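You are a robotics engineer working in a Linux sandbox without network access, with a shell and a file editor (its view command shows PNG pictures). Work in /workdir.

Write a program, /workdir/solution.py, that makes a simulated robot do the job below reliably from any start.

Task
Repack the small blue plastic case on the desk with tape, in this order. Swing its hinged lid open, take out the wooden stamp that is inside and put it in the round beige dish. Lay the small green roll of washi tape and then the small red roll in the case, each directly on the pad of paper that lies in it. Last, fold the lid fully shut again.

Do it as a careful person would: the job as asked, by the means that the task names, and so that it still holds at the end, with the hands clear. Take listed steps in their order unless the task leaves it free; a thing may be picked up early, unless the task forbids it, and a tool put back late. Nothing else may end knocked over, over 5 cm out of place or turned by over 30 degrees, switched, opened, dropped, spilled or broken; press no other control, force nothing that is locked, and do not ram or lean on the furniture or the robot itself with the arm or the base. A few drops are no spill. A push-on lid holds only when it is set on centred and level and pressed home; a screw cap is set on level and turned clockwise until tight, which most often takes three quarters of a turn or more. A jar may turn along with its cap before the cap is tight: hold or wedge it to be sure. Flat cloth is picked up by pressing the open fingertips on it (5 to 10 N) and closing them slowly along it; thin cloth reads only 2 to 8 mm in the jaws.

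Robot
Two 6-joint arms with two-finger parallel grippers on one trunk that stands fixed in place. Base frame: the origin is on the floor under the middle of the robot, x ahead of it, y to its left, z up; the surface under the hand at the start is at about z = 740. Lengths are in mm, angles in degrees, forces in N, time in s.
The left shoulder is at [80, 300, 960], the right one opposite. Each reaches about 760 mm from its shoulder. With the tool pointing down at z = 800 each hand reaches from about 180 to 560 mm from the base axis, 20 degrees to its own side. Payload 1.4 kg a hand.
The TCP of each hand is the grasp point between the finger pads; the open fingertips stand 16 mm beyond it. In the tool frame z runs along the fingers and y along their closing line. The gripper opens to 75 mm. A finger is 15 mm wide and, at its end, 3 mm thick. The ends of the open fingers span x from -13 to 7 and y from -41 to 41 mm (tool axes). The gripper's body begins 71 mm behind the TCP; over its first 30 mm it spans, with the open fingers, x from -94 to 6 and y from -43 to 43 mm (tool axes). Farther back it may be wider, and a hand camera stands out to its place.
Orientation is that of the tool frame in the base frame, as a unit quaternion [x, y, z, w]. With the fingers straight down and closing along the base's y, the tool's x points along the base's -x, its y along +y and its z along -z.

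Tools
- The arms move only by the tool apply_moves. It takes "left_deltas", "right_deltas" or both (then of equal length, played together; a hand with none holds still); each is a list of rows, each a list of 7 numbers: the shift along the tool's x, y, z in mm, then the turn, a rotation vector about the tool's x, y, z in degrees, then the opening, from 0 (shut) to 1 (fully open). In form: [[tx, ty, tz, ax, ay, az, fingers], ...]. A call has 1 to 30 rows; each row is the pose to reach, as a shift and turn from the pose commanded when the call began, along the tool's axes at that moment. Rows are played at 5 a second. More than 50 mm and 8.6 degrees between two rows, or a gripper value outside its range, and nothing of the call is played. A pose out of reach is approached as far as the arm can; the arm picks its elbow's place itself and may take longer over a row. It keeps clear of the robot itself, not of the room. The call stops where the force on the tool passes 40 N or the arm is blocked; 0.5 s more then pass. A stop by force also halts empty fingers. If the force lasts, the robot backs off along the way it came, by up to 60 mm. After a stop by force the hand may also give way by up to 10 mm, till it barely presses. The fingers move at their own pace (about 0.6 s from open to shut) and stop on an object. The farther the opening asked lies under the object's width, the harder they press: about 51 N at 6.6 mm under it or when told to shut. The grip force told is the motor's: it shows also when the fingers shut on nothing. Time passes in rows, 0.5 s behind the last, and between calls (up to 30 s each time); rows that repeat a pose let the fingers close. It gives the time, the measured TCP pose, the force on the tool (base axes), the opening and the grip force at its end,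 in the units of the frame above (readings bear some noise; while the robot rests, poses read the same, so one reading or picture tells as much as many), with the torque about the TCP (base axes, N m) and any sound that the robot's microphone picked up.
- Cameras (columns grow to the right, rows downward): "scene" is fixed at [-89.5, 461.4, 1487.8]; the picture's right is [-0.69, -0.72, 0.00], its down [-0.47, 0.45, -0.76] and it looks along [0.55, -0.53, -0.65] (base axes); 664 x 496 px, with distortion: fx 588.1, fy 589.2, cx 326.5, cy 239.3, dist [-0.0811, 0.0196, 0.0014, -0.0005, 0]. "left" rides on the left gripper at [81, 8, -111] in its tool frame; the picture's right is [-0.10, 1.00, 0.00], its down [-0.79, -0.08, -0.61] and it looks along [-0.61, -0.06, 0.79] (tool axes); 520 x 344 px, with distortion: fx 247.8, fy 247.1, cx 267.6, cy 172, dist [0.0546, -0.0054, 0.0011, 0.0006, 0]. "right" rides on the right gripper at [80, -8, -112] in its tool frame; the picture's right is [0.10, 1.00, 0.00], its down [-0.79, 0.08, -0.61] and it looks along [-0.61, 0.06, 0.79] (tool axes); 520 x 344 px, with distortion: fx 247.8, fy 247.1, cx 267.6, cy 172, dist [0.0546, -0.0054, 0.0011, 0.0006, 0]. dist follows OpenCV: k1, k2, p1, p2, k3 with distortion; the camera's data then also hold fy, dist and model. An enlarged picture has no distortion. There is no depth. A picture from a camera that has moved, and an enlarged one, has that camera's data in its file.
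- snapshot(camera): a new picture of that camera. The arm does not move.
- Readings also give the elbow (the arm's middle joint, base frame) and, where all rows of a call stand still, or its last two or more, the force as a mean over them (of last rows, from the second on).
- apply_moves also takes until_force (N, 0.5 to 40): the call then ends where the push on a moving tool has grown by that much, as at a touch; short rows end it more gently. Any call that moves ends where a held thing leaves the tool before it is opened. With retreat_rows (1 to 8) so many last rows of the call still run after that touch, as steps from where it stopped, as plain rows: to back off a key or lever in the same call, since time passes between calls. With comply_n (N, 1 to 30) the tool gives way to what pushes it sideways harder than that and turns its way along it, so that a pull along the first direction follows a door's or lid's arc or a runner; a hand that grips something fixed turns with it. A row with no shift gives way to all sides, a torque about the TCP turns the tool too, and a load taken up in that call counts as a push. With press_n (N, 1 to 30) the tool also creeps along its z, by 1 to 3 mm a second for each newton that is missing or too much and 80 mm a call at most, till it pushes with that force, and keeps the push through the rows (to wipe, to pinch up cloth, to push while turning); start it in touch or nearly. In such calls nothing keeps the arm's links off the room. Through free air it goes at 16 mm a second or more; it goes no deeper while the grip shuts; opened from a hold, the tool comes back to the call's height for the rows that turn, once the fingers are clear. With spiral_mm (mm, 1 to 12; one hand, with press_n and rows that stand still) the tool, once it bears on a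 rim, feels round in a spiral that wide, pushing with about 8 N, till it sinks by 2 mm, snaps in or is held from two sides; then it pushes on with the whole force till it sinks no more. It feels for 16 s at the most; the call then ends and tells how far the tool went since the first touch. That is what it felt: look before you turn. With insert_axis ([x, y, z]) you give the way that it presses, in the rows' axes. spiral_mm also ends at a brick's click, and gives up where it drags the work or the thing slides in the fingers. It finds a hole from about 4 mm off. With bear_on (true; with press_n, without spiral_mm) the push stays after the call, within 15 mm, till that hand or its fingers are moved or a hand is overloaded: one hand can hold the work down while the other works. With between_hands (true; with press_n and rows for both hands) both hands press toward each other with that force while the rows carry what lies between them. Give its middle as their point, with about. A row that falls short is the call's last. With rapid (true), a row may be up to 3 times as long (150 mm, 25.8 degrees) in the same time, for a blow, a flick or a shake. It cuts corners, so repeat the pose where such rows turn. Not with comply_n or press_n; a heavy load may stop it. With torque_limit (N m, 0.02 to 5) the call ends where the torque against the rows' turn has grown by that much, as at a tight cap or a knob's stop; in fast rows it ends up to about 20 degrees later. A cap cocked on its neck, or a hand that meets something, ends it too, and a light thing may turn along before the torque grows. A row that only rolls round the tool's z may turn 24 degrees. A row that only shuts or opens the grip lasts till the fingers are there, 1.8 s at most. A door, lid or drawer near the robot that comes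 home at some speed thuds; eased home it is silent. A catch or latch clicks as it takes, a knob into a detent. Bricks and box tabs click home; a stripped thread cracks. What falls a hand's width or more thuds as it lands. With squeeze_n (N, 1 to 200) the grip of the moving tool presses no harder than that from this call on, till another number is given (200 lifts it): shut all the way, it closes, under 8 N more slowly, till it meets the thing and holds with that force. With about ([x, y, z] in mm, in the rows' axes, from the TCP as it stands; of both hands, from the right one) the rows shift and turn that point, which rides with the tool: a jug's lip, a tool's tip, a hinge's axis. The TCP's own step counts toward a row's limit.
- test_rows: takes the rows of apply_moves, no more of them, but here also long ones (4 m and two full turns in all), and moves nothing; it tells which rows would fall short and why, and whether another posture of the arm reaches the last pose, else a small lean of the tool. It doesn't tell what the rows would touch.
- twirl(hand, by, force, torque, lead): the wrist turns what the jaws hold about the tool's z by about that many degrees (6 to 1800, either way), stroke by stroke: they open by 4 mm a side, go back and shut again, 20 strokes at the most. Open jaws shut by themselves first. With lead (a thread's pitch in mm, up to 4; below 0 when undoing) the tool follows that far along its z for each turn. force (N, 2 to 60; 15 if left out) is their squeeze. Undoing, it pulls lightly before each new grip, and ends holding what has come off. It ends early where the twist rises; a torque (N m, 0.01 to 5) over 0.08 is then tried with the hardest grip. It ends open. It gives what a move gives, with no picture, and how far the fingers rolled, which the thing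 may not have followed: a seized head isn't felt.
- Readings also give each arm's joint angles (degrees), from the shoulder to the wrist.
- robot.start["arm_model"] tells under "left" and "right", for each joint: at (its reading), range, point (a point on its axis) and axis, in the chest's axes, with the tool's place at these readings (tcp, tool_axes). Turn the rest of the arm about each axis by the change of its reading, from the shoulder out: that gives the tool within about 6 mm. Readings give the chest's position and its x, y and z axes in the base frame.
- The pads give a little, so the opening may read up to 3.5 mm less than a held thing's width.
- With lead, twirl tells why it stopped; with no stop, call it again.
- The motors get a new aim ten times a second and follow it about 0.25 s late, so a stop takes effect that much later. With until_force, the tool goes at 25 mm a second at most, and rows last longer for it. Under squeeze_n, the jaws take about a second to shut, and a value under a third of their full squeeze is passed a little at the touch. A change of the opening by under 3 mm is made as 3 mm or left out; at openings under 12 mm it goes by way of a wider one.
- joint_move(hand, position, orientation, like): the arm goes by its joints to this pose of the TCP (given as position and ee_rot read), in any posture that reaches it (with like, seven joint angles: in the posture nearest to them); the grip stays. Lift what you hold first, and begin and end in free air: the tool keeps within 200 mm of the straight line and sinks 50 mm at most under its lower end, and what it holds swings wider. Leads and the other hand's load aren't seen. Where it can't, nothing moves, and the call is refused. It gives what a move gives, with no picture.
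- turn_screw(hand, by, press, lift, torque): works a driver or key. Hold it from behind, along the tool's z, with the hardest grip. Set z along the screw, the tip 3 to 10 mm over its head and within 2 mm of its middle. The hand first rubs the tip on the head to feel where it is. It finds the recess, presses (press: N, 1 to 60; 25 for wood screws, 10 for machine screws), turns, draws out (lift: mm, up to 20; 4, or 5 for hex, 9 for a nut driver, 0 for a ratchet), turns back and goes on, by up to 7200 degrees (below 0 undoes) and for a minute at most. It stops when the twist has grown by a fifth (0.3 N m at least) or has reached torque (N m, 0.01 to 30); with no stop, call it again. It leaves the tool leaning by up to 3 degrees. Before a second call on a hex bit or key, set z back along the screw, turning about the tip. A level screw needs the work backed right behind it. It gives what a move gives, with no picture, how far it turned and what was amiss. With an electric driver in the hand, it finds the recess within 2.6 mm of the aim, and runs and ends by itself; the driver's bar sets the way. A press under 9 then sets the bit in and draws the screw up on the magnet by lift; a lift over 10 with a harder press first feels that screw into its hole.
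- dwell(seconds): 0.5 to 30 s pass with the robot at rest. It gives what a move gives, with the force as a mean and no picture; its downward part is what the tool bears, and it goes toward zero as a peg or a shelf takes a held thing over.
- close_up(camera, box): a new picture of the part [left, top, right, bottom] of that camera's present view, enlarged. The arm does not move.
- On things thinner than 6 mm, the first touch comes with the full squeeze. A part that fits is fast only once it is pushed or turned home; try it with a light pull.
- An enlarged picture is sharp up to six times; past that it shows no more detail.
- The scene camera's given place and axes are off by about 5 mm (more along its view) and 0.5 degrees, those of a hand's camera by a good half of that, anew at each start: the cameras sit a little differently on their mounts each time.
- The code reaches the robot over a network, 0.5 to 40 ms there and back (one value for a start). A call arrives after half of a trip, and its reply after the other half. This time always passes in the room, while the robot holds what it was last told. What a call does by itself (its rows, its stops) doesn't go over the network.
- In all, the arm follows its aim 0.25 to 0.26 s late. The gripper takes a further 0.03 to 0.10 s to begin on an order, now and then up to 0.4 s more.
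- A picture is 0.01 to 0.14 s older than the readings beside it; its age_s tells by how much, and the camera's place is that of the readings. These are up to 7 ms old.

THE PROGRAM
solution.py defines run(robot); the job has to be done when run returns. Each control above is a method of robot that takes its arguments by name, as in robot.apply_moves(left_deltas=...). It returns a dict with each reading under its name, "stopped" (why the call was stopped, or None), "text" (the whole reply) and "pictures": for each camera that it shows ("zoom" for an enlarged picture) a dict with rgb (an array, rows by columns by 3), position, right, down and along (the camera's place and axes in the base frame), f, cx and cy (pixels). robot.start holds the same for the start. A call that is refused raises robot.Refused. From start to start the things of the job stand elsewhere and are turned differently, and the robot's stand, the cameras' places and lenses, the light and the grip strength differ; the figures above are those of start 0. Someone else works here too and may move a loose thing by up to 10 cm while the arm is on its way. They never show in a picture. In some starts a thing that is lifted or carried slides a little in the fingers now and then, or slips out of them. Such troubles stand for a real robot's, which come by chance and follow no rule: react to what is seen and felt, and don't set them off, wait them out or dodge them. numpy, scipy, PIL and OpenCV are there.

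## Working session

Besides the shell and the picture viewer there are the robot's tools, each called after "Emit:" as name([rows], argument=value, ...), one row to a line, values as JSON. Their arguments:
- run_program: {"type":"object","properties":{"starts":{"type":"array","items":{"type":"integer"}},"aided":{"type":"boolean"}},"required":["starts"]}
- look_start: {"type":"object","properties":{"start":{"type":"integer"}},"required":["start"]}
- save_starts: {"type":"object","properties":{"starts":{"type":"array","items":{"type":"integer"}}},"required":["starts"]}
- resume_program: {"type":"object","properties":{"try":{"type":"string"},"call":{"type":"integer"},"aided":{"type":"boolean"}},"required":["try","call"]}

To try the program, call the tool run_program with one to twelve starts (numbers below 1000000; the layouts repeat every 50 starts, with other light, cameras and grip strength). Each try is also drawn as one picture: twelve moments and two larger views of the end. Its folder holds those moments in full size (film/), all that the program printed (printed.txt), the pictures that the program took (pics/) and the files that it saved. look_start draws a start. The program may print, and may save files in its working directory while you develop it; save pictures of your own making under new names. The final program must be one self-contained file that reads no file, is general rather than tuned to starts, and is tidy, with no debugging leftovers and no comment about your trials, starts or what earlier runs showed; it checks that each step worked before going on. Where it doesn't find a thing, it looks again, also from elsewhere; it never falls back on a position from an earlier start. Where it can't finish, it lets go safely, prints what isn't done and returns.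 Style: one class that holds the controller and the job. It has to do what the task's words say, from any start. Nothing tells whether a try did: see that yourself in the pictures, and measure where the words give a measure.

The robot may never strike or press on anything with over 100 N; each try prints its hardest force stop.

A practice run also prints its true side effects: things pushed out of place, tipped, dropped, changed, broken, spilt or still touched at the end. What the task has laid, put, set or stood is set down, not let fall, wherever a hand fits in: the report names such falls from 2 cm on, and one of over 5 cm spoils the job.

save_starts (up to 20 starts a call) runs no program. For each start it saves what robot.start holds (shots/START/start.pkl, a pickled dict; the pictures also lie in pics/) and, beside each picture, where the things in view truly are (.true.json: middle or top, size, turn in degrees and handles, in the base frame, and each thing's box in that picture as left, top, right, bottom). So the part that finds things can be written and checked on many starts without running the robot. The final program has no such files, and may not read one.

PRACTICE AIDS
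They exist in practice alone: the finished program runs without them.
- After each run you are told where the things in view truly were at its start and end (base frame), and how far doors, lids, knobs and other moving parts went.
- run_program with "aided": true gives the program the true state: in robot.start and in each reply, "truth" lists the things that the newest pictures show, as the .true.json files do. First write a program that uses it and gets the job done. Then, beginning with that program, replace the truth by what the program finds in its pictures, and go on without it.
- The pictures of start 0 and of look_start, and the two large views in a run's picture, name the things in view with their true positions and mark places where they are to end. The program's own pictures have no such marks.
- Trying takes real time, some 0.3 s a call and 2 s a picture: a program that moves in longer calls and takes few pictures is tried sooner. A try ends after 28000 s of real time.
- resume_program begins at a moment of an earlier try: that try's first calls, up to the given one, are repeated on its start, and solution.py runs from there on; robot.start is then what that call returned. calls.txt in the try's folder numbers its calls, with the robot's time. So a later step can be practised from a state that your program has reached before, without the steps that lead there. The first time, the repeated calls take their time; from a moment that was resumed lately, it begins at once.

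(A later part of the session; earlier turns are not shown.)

```bash
cd /workdir; ls; wc -l src/*.py; cat src/core.py
```

```text
__pycache__
keep
pics
runs
shots
solution.py
src
start0
tools
view
   813 src/core.py
   446 src/core_old.py
    85 src/dev.py
    38 src/faults.py
    21 src/faults2.py
   563 src/job.py
    46 src/s1.py
    93 src/s2.py
     4 src/tail.py
  2109 total
"""Repack the blue case: open its lid, put the stamp in the dish, lay in the green and the red roll, shut the lid.

The lid's catch holds more than the case weighs, and the lid covers all of the case's top. So both hands stand the case
on its back, where one finger holds it down while the other pushes the lid's tab off the catch, and lay it down again.

The joints are soft and their readings are off. One estimate holds the poses of the things along with the errors of
the arms and cameras, and each outline that is fitted to a picture improves all of them. Forces are exerted by
commanding the joints beyond a contact.

Lengths are in mm, angles in degrees and forces in N. The case's frame has its origin under the middle of its floor,
x toward the hinge and z up. Its pose is x, y, z, yaw, tilt onto its back and lid angle; a thing's is x, y, z, yaw,
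and the stamp's ends with the number of the way it lies.
"""
from collections import namedtuple
from contextlib import suppress
from itertools import product

import cv2
import numpy as np
from scipy.ndimage import binary_fill_holes, gaussian_filter, map_coordinates
from scipy.spatial.transform import Rotation


def turn(x=0.0, y=0.0, z=0.0):
    """Rotation matrix of a rotation vector."""
    return cv2.Rodrigues(np.radians([x, y, z], dtype=float))[0]


def turn_between(start, end):
    """Rotation vector that takes one set of axes to another."""
    return Rotation.from_matrix(end @ start.T).as_rotvec(degrees=True)


def facing(yaw, pitch):
    """Tool axes with the fingers down, swung by pitch toward the heading yaw."""
    return turn(z=yaw) @ turn(y=-pitch) @ np.diag([-1.0, 1.0, -1.0])


def apart(one, other):
    """Distance of two places, seen from above."""
    return np.linalg.norm(np.subtract(one[:2], other[:2]))


def block(xs, ys, zs):
    """All points with these coordinates."""
    return np.array(list(product(xs, ys, zs)), float)


def prism(a, b, radius, zs, steps=5):
    """Corners of an upright prism over a rounded rectangle of half sides a and b."""
    ring = [(sx * (a - radius + radius * np.cos(t)), sy * (b - radius + radius * np.sin(t)))
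            for sx in (1, -1) for sy in (1, -1) for t in np.linspace(0, np.pi / 2, steps)]
    return np.array([[x, y, z] for x, y in ring for z in zs])


# The robot.
HANDS = ("left", "right")
SIDE = {"left": 1, "right": -1}
JOINTS = [0, 1, 3, 4, 5, 6]                                 # the readings that belong to joints which move
STIFFNESS = np.array([80.0, 80.0, 80.0, 10.0, 10.0, 10.0])  # N m per radian
DEAD_BAND = np.array([0.2, 0.7, 0.48, 0.33, 0.35, 0.3])     # by which friction keeps a joint behind its command
LINK_FLEX = 0.12                                            # unread bend of a link, as a share of its joint's
TCP, TIP = np.zeros(3), np.array([0.0, 0.0, 16.0])
OPEN = 75
STAND, NEAR, FAR = 175.0, 360.0, 480.0                      # x of the robot's front and of the ends of easy reach

# The desk: its height, the hands' height when they travel, and boxes round the case's place that hold other things.
DESK = 740.0
CLEAR = DESK + 100
CLUTTER = {"shelf": ((152, -999, 95), (999, 999, 999)), "shelf's leg": ((155, -394, -99), (180, -370, 999)),
           "pen cups": ((150, -5, -99), (999, 999, 999)), "basket": ((-12, 303, -99), (999, 999, 155)),
           "grey box": ((-42, -999, -99), (999, -524, 999)), "side table": ((-999, -999, -99), (999, -620, 999))}
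# Places to search from, ahead of the case's place and to a hand's side of it, with the fingers' pitch.
VANTAGES = ((-10, 250, 20), (-55, 250, -6), (40, 170, 20), (30, 400, 20), (-55, 400, -6), (-55, 130, 0))

# The case, in its own frame.
BODY = prism(69.8, 79.7, 11.5, (0, 56))
FACES = [sign * (BODY - BODY.mean(0))[:, axis] > np.ptp(BODY[:, axis]) / 2 - 12
         for axis in range(3) for sign in (1, -1)]
LID = block((-69.5, 69.5), (-79.5, 79.5), (56, 59))
TAB = block((-78, -69.5), (-20, 20), (56, 59.5))
LABEL = block((-70.1,), (-45.8, 45.8), (15.4, 36.5))
MOUTH = block((-68, 68), (-78, 78), (56,))
HEEL, HINGE = np.array([70.0, 0.0, 0.0]), np.array([72.0, 0.0, 57.0])
PAD = 16.0
BERTHS = {"green": (-14, 25, PAD), "red": (25, -20, PAD)}
AJAR, UPRIGHT, WIDE = 2.6, 90.0, 106.0                      # the lid: resting on its catch, left standing, swung to

# The other things: their outlines, and their colours as hue, its tolerance, and least and most saturation.
ROLLS = ("green", "red")
NAMES = {"stamp": "stamp", "dish": "dish", "green": "green roll", "red": "red roll"}
ROLL, CORE = prism(24, 24, 24, (0, 15), 9), prism(17, 17, 17, (15,), 9)
WOOD = np.vstack([block((-22.5, 22.5), (-15.5, 15.5), (7.5, 27.5)) + sign * chamfer
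                  for chamfer in 2.5 * np.eye(3) for sign in (1, -1)])
SOLE = block((-22.5, 22.5), (-15.5, 15.5), (0, 5))
# The stamp on its sole, on an end, on a side and on its back; on an end or a side, its sole faces along its yaw.
LIES = (np.eye(3), turn(y=-90), turn(y=-90) @ turn(z=90), turn(y=180) @ turn(z=90))
SHAPES = {"green": ROLL, "red": ROLL, "stamp": WOOD,
          "dish": np.vstack([prism(38, 38, 38, (0,), 9), prism(48, 48, 48, (36,), 9)])}
HUES = {"case": (208, 22, 0.28, 1.0), "green": (122, 35, 0.22, 1.0), "red": (358, 14, 0.45, 1.0),
        "dish": (26, 13, 0.16, 0.65), "stamp": (35, 13, 0.2, 0.8), "sole": (8, 13, 0.35, 0.85)}
REACHES = (26, 14, 10, 6, 4, 3, 2)                          # pixels within which an outline seeks edges, step by step

# The handling.
SQUEEZE, GRIP = 8.0, 18.0                                   # on the case between both hands, on a thing in the jaws
PRESS, PRESS_REACH = 30.0, 92.0                             # on the standing case, and how far beyond it to command
PRIES = ((29, 2), (22, 4), (22, 5.5), (26, 5), (20, 6))     # where the pressing finger stands, and its forward push
PITCHES = (42, 46, 50)                                      # of the fingers on a thing: as a rule, and if cramped
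STEEP = (34, 26, 18, 10)                                    # and where none of those fits
PIVOT = np.array([0.0, 0.0, 5.0])                           # about this point of the tool a held thing swivels
TRIES = 8

# The parts of the estimate, and how uncertain each is at first: joint and camera errors, then the things' poses.
ARM_ERRORS = [2.0] * 6 + [0.5] * 3 + [0.4] * 3
SPREADS = {"left": ARM_ERRORS, "right": ARM_ERRORS, "scene": [5] * 3 + [0.5] * 3,
           "case": [0] * 6, "dish": [0] * 4, "green": [0] * 4, "red": [0] * 4, "stamp": [0] * 5}

# A pose for a point of the tool, with the jaws' opening (None keeps it) and the force to exert there.
Aim = namedtuple("Aim", "at axes width point force", defaults=(None, TIP, np.zeros(3)))
# A thing in the jaws: their opening on it, its foot and corners in the tool frame, the aim and pitch at which it was
# taken, and by how much it may touch down too high.
Held = namedtuple("Held", "hand girth foot corners source pitch slack")


class Repacker:
    """Drives the arms, keeps track of the things and does the job. A setback is raised as a RuntimeError."""

    def __init__(self, robot):
        self.robot = robot
        start = robot.start
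        self.chest = np.array(start["chest position"], float), np.array(start["chest axes"], float).T

        # For each arm: joints as read, commanded and aimed at, the way they last turned, their trim, and the load.
        self.joints, self.sent, self.goal, self.way, self.trim, self.load = {}, {}, {}, {}, {}, {}
        self.width = {hand: min(OPEN, start[hand + "_width"]) for hand in HANDS}
        self.adrift = set()
        self.now = None
        self.take_reading(start)

        # The estimate with its covariance, and what the cameras need.
        spreads = np.concatenate(list(SPREADS.values()))
        ends = np.cumsum([len(spread) for spread in SPREADS.values()])
        self.slots = dict(zip(SPREADS, np.split(np.arange(len(spreads)), ends[:-1])))
        self.state, self.cover = np.zeros(len(spreads)), np.diag(np.square(spreads) + 1e-4)
        self.known = set()
        self.mount, self.told_mount, self.seen_at = {}, {}, {}
        self.picture = None

        # The job: where the case was found and where it is to end, how it may lie, and what has been handled.
        self.anchor = self.home = self.held = None
        self.tilts = (0,)
        self.pries = list(PRIES * 2)
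        self.handled = set()

        for hand in HANDS:
            self.resync(hand)
            self.find_mount(hand)

    # --------------------------------------------------------------------------------------------------------- the arms

    def chain(self, hand, angles):
        """TCP position, axes and Jacobian (m and rad) at these joint angles."""
        model = self.robot.start["arm_model"][hand]
        shift, spin = self.chest
        points, axes = [], []
        for joint, angle in zip(JOINTS, angles):
            axis, point = np.array(model["axis"][joint]), np.array(model["point"][joint])
            axis = axis / np.linalg.norm(axis)
            points.append(spin @ point + shift)
            axes.append(spin @ axis)
            step = turn(*axis * (angle - model["at"][joint]))
            shift, spin = spin @ (point - step @ point) + shift, spin @ step
        tcp, axes = spin @ np.array(model["tcp"]) + shift, np.array(axes)
        u, _, v = np.linalg.svd(np.array(model["tool_axes"]).T)
        return tcp, spin @ u @ v, np.vstack([np.cross(axes, tcp - np.array(points)).T / 1000, axes.T])

    def solve(self, hand, tcp, axes, angles):
        """Joint angles for a pose, starting from nearby ones."""
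        for _ in range(25):
            at, spin, jacobian = self.chain(hand, angles)
            miss = np.r_[(tcp - at) / 1000, np.radians(turn_between(spin, axes))]
            if np.abs(miss).max() < 2e-5:
                break
            step = np.degrees(np.linalg.solve(jacobian.T @ jacobian + 1e-5 * np.eye(6), jacobian.T @ miss))
            angles = angles + step / max(1.0, np.abs(step).max() / 20)
        return angles

    def posture(self, hand, aim):
        """Joint angles at an aim, and by how much they keep within their ranges: below zero if it is out of reach."""
        model, tcp = self.robot.start["arm_model"][hand], aim.at - aim.axes @ aim.point
        angles = self.solve(hand, tcp, aim.axes, np.array(model["at"])[JOINTS])
        at, axes, _ = self.chain(hand, angles)
        if np.linalg.norm(at - tcp) + np.linalg.norm(turn_between(axes, aim.axes)) > 1:
            return angles, -99.0
        low, high = np.array(model["range"])[JOINTS].T
        return angles, min((angles - low - [0, 0, 20, 0, 0, 0]).min(), (high - angles).min())

    def take_reading(self, reply):
        self.now = reply
        for hand in HANDS:
            axes = Rotation.from_quat(reply[hand + "_ee_rot"]).as_matrix()
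            rough = np.array(reply[hand + "_joint angles"])[JOINTS]
            self.joints[hand] = self.solve(hand, np.array(reply[hand + "_position"]), axes, rough)

    def resync(self, hand):
        """After a stop the robot aims at where the arm stands."""
        self.sent[hand], self.goal[hand] = self.joints[hand].copy(), None
        self.way[hand], self.trim[hand], self.load[hand] = np.zeros((3, 6))

    def catch_up(self, *hands):
        """A stop in touch leaves the robot aiming beyond the hand; back in free air, the readings tell by how much."""
        for hand in hands:
            if hand in self.adrift and not self.load[hand].any():
                self.adrift.remove(hand)
                self.sent[hand] = self.joints[hand] + DEAD_BAND * self.way[hand]

    def true_joints(self, hand, state):
        return self.joints[hand] + state[self.slots[hand][:6]] - LINK_FLEX * (self.sent[hand] - self.joints[hand])

    def where(self, hand, point=TIP):
        """Where a point of the tool truly is, and the tool's axes."""
        tcp, axes, _ = self.chain(hand, self.true_joints(hand, self.state))
        return tcp + axes @ point, axes

    def command(self, hand, angles):
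        """Joint command that holds the arm at these true angles under its load (N and N m at the TCP)."""
        bend = np.degrees(self.chain(hand, angles)[2].T @ self.load[hand] / STIFFNESS)
        lead = self.trim[hand] + DEAD_BAND * self.way[hand]
        return angles - self.state[self.slots[hand][:6]] + (1 + LINK_FLEX) * bend + lead

    def play(self, rows, **options):
        """Send rows of joint commands and openings, split so that they keep the robot's limits. False on a stop."""
        hands = list(rows[0])
        poses, before = [], {hand: self.sent[hand] for hand in hands}
        for row in rows:
            count = 1
            for hand in hands:
                a, b = self.chain(hand, before[hand]), self.chain(hand, row[hand][0])
                count = max(count, int(np.ceil(np.linalg.norm(b[0] - a[0]) / 45)),
                            int(np.ceil(np.linalg.norm(turn_between(a[1], b[1])) / 7.5)))
            for part in np.arange(1, count + 1) / count:
                poses.append({hand: (before[hand] + (angles - before[hand]) * part, width)
                              for hand, (angles, width) in row.items()})
            before = {hand: row[hand][0] for hand in hands}
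        for first in range(0, len(poses), 30):
            batch = poses[first:first + 30]
            deltas = {hand + "_deltas": [self.delta(hand, *pose[hand]) for pose in batch] for hand in hands}
            try:
                self.take_reading(self.robot.apply_moves(**deltas, **options))
            except self.robot.Refused as refusal:
                self.goal.update(dict.fromkeys(hands))
                raise RuntimeError(refusal) from refusal
            self.sent.update({hand: batch[-1][hand][0] for hand in hands})
            if self.now["stopped"] or "out of reach" in self.now["text"]:
                for hand in HANDS if self.now["stopped"] else hands:
                    self.resync(hand)
                self.adrift.update(hands)
                return False
        return True

    def delta(self, hand, angles, width):
        """The robot's row for a joint command and an opening."""
        (origin, axes, _), (tcp, spin, _) = self.chain(hand, self.sent[hand]), self.chain(hand, angles)
        return np.r_[axes.T @ (tcp - origin), axes.T @ turn_between(axes, spin), width / OPEN].tolist()

    def move(self, step=35.0, rest=1, **paths):
        """Lead the named hands together through their aims, then rest for some rows. False if it was cut short."""
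        paths = {hand: path if isinstance(path, list) else [path] for hand, path in paths.items()}
        angles = {hand: self.true_joints(hand, self.state) if self.goal[hand] is None else self.goal[hand]
                  for hand in paths}
< truncated lines 292-580 >
...at32))[:, 0]
                 for part in parts]
        corners = np.vstack(hulls)
        area = max(map(cv2.contourArea, hulls if name == "case" else [cv2.convexHull(corners)])) + 1
        band = int(2 + 0.12 * np.sqrt(area))
        low = np.maximum(corners.min(0) - band, 0).astype(int)
        high = np.minimum(corners.max(0) + band + 1, masks[name].shape[::-1]).astype(int)
        if (high <= low).any():
            return 0.0

        zones, window = np.zeros((high - low)[::-1], np.uint8), np.s_[low[1]:high[1], low[0]:high[0]]
        hulls = [np.round((hull - low) * 8).astype(np.int32) for hull in hulls]
        cv2.polylines(zones, hulls, True, rim, 2 * band, shift=3)
        for hull in hulls:
            cv2.fillConvexPoly(zones, hull, solid, shift=3)
        patches = [(CORE + pose[:3], hollow)] if name in ROLLS else []
        if name == "stamp":
            wood, sole = (part.mean(0) for part in parts)
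            patches = [(parts[0], solid), (parts[1], rubber)][::1 if (sole - wood) @ (camera[1] - sole) > 0 else -1]
        elif name == "case":
            patches = [(parts[1][face], glossy) for face in self.glare(camera, parts[1])]
            patches += [(self.on_case(MOUTH, pose), hollow)] if pose[5] > 45 else []
        for patch, zone in patches:
            patch = np.round((self.project(camera, patch).clip(-2000, 2000) - low) * 8).astype(np.int32)
            cv2.fillConvexPoly(zones, cv2.convexHull(patch), zone, shift=3)

        own, bare, blue, red = (np.bincount(zones[masks[key][window]], minlength=6)
                                for key in (name, "bare", "case", "sole"))
        every = np.bincount(zones.ravel(), minlength=6)
        right, wrong = own[solid] + own[glossy] + red[rubber], bare[solid] + own[rubber]
        hidden = max(area - right - wrong - every[hollow], 0)
        cover = (right - own[rim] - 0.5 * wrong) / (right + wrong + 0.5 * hidden + 1)
        return cover * min(1.0, 2.5 * (bare[rim] + blue[rim]) / (every[rim] + 1)) if cover > 0 else cover

    def spots(self, name, view, level):
        """Where the larger patches of a thing's colour lie within the arms' reach, were they at this height."""
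        (lens, origin, axes), masks = view
        joined = cv2.morphologyEx(masks[name].astype(np.uint8), cv2.MORPH_CLOSE, np.ones((5, 5), np.uint8))
        _, _, stats, middles = cv2.connectedComponentsWithStats(joined)
        size, found = np.ptp(BODY if name == "case" else SHAPES[name], axis=0).prod() ** (2 / 3), []
        for area, (u, v) in zip(stats[1:, cv2.CC_STAT_AREA], middles[1:]):
            ray = axes @ [(u - lens["cx"]) / lens["f"], (v - lens["cy"]) / lens["f"], 1]
            depth = (level - origin[2]) / min(ray[2], -1e-3)
            spot = origin + ray * depth
            if 240 < spot[0] < 700 and abs(spot[1]) < 560 and 0.1 < area * (depth / lens["f"]) ** 2 / size < 6:
                found.append((area, spot))
        return [spot for _, spot in sorted(found, key=lambda pair: -pair[0])[:4]]

    def polish(self, name, views, pose):
        """Shift and turn a pose by ever smaller steps till it agrees best with the views."""
        steps = np.diag({"case": [24, 24, 0, 12, 0, 0], "stamp": [10, 10, 0, 24, 0]}.get(name, [12, 12, 0, 0]))
        state = self.state.copy()

        def worth(trial):
            state[self.slots[name]] = trial
            each = [self.agreement(name, view, state) for view in views]
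            return sum(max(part, 0.2 * part) for part in each), max(each)

        best = worth(pose)
        for scale in (1, 0.5, 0.25, 0.12):
            shifts = [sign * scale * step for step in steps if step.any() for sign in (1, -1)]
            for _ in range(6):
                gain, shift = max(((worth(pose + shift), shift) for shift in shifts), key=lambda pair: pair[0])
                if gain <= best:
                    break
                best, pose = gain, pose + shift
        return *best, pose

    def search(self, name, views):
        """The pose in which a thing agrees best with the views, and its agreement with the best of them."""
        guesses = [self.belief(name)] if name in self.known else []
        for rest in self.rests(name):
            state = self.state.copy()
            state[self.slots[name]] = rest
            middle = np.vstack(self.solids(name, state)[:2]).mean(0)
            guesses += [rest + np.pad((spot - middle)[:2], (0, len(rest) - 2))
                        for view in views for spot in self.spots(name, view, middle[2])]
        found, most = (None, 0.0), -np.inf
        for index, guess in enumerate(guesses):
            total, best, pose = self.polish(name, views, guess)
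            total -= 0.05 * (index > 0)
            if total > most and (name == "case" or abs(self.ground(name, pose) - pose[2]) < 8):
                found, most = (pose, best), total
        return found

    def spy(self, name):
        """Find a thing roughly with all the cameras as they stand."""
        pose, score = self.search(name, [self.view(camera, self.snap(camera)) for camera in ("scene", *HANDS)])
        if score > 0.35:
            self.adopt(name, pose)
        return score > 0.35

    # ----------------------------------------------------------------------------------------- measuring by the outline

    @staticmethod
    def find_edges(image, pixels, normals, reach, contrast):
        """Along each normal, the place where the image falls most steeply, and whether it falls enough."""
        steps = np.arange(-reach - 2, reach + 2.1, 0.5)
        line = pixels[:, None] + normals[:, None] * steps[None, :, None]
        values = map_coordinates(image, [line[..., 1], line[..., 0]], order=1, mode="nearest")
        fall, steps = values[:, :-4] - values[:, 4:], steps[2:-2]
        best = np.argmax(fall * np.exp(-0.5 * (steps / reach) ** 2), 1).clip(1, len(steps) - 2)
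        a, b, c = (fall[np.arange(len(best)), best + i] for i in (-1, 0, 1))
        found = pixels + normals * (steps[best] + 0.25 * np.clip((a - c) / (a - 2 * b + c - 1e-9), -2, 2))[:, None]
        inside = (found > 3).all(1) & (found < np.array(image.shape[::-1]) - 4).all(1)
        return found, (b > contrast) & inside

    def silhouette(self, camera, solid, covers):
        """Points on the outline of a convex solid, as mixes of its corners, with their pixels and normals.

        Left out are those that lie deeper than its margin within one of the covering solids.
        """
        lens, origin, axes = camera

        def flat(points):
            local = (points - origin) @ axes
            return (lens["f"] * local[:, :2] / np.maximum(local[:, 2:], 5)).astype(np.float32)

        if ((solid - origin) @ axes[:, 2]).min() < 10:
            return np.zeros((0, len(solid))), np.zeros((0, 2)), np.zeros((0, 2))
        corners, unit = flat(solid), np.eye(len(solid))
        ring = cv2.convexHull(corners, returnPoints=False).ravel()
        mix, along, owed = [], [], 0.0
        for i, j in zip(ring, np.roll(ring, -1)):
            length = min(600.0, np.linalg.norm(corners[i] - corners[j]))
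            count, owed = divmod(owed + length / 4, 1)
            for part in (np.arange(count) + 0.5) / max(count, 1):
                if length < 20 or min(part, 1 - part) * length > 3:
                    mix.append(unit[i] * (1 - part) + unit[j] * part)
                    along.append(solid[j] - solid[i])
        mix, along = np.reshape(mix, (-1, len(solid))), np.reshape(along, (-1, 3))
        pixels, spots = self.project(camera, mix @ solid), flat(mix @ solid)
        tangent = self.project(camera, mix @ solid + 0.01 * along) - pixels
        normals = tangent[:, ::-1] * [1, -1] / (np.linalg.norm(tangent, axis=1)[:, None] + 1e-12)
        free = (pixels > 0).all(1) & (pixels < lens["rgb"].shape[1::-1]).all(1)
        for cover, margin in covers:
            hull = cv2.convexHull(flat(cover))
            for i in np.flatnonzero(free):
                free[i] = cv2.pointPolygonTest(hull, spots[i].tolist(), True) < margin
        return mix[free], pixels[free], normals[free]

    def match(self, name, picture, maps, thing, state, reach):
        """Pair outline points of a thing with edges within reach in the picture."""
        camera, solids = self.camera(name, picture, state), self.solids(thing, state)
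        image, whole = maps["bulk" if thing == "case" and reach > 10 else thing], slice(None)
        outlines = [(0, whole, [], 1)]
        if thing == "case":
            lid, body, tab, label = solids
            outlines = [(0, whole, [(body, 1), (tab, -1)], 1), (1, whole, [(lid, -1.5), (tab, -1)], 1)]
            outlines += [(1, face, [], -1) for face in self.glare(camera, body)]
            front = np.cross(label[1] - label[0], label[2] - label[0])
            if reach <= 6 and front @ (camera[1] - label[0]) > 30 * np.linalg.norm(front):
                outlines.append((3, whole, [], -1))
        own, case = (np.linalg.norm(state[self.slots[key]][:3] - camera[1]) for key in (thing, "case"))
        pairs = []
        for part, corners, covers, sign in outlines:
            mix, pixels, normals = self.silhouette(camera, solids[part][corners], covers)
            if len(mix):
                found, good = self.find_edges(sign * image, pixels, normals, reach, 0.06)
                hand, light, blue = (map_coordinates(maps[key], (found + 3 * normals).T[::-1], order=1, mode="nearest")
                                     for key in ("hand", "light", "case"))
                good &= hand < 0.3 if thing == "stamp" else light > (0.3 if thing in ROLLS else 0.45)
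                if thing not in ("case", "stamp") and case < own + 50:
                    good &= blue < 0.15
                pairs.append((part, mix[good] @ np.eye(len(solids[part]))[corners], found[good], normals[good]))
        return pairs

    def track(self, name, picture, maps, thing, guess, widest):
        """Fit a thing's outline to a picture's edges, at first to those this wide off, and with it the arm's errors.

        Gives the fit's merit, the number of outline points that lie on an edge, the new state and its covariance.
        """
        state = self.state.copy()
        state[self.slots[thing]] = guess
        used = np.r_[self.slots[name], self.slots[thing]]
        prior = self.cover[np.ix_(used, used)]
        information = np.linalg.inv(prior)

        def residual(values):
            trial = state.copy()
            trial[used] = values
            camera, solids = self.camera(name, picture, trial), self.solids(thing, trial)
            return np.concatenate([((self.project(camera, mix @ solids[part]) - found) * normals).sum(1)
                                   for part, mix, found, normals in pairs])

        for reach in REACHES[REACHES.index(widest):]:
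            pairs = self.match(name, picture, maps, thing, state, reach)
            if sum(len(pair[1]) for pair in pairs) < 8:
                return -np.inf, 0, self.state, self.cover
            state[used], gained = self.regress(residual, state[used], self.state[used], information,
                                               reach / 4, 1.5 + reach / 4, 5)
        hits, change = np.exp(-0.5 * residual(state[used]) ** 2).sum(), state[used] - self.state[used]
        gain = self.cover[:, used] @ information
        cover = self.cover - gain @ (prior - np.linalg.inv(information + gained)) @ gain.T
        return hits - 0.5 * change @ information @ change, hits, self.state + gain @ change, (cover + cover.T) / 2

    def fits(self, camera, name, pose):
        """Fits of a thing to the last picture: from where it is believed to be, and afresh from about this pose."""
        maps, before = self.colours(self.picture)[0], (self.state.copy(), self.cover.copy(), set(self.known))
        widths, fits = (26, 14, 6) if name == "case" else (14, 6), []
        if name in self.known:
            self.doubt(name, [1.0, 1.0, 0, 0.5])
            fits += [self.track(camera, self.picture, maps, name, *start)
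                     for start in product((self.belief(name), pose), widths)]
        self.adopt(name, pose)
        starts = [(pose, widest) for widest in widths]
        if name == "case":
            starts += [(pose + sign * 12 * unit, 26) for unit in np.eye(6)[:2] for sign in (1, -1)]
        for start in starts:
            merit, *rest = self.track(camera, self.picture, maps, name, *start)
            fits.append((merit - 6 - 0.05 * abs(merit), *rest))
        self.state, self.cover, self.known = before
        return fits

    def see(self, camera, name):
        """Measure a thing in a new picture, wherever it shows in it. False if it doesn't show well."""
        def agreement():
            return self.agreement(name, self.view(camera, self.picture), self.state)

        self.picture = self.snap(camera)
        pose, score = self.search(name, [self.view(camera, self.picture)])
        if pose is None or score < 0.3 and name != "case":
            return False
        if name == "stamp" and (np.abs(pose - self.belief(name))[3:] > [45, 0.5]).any():
            self.known.discard(name)
        before, fits = (self.state.copy(), self.cover.copy()), self.fits(camera, name, pose)
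        if name == "case" and not self.lid_is_up():
            # A lid that is down is either caught or ajar: fit the other of the two as well.
            pose[5] = self.state[self.slots[name][5]] = AJAR if pose[5] < AJAR / 2 else 0
            fits += [(merit - 3, *rest) for merit, *rest in self.fits(camera, name, pose)]
        _, hits, self.state, self.cover = max(fits, key=lambda fit: fit[0])
        if hits >= (60 if name == "case" else 12) * (1 if agreement() > 0.4 else 2):
            self.known.add(name)
            return True
        self.state, self.cover = before
        return name != "case" and name in self.known and agreement() > 0.6

    def see_in_case(self, camera, name):
        """Find a roll on the pad in the last picture, by its coloured top round a pale core."""
        camera, colour = self.camera(camera, self.picture, self.state), self.colours(self.picture)[0][name]
        spots = self.on_case(block(np.arange(-46, 47, 2), np.arange(-56, 57, 2), (PAD,)))
        ring = np.array([turn(z=angle)[:, 0] for angle in range(0, 360, 15)])
        far = ring[ring @ (spots.mean(0) - camera[1]) > 0]

        def sample(points):
            pixels = self.project(camera, (spots[:, None] + points).reshape(-1, 3))
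            return map_coordinates(colour, pixels.T[::-1], order=1).reshape(len(spots), -1)

        top = sample(20.5 * ring + [0, 0, 15])
        core = sample(np.vstack([15.7 * ring + [0, 0, 15], 15 * far + [0, 0, 12]]))
        contrast = np.percentile(top, 20, axis=1) - np.percentile(np.abs(core), 80, axis=1)
        self.known.discard(name)
        if contrast.max() > 0.05:
            self.assume(name, [*spots[np.argmax(contrast)], 0], [2, 2, 0, 0])
        return name in self.known
```

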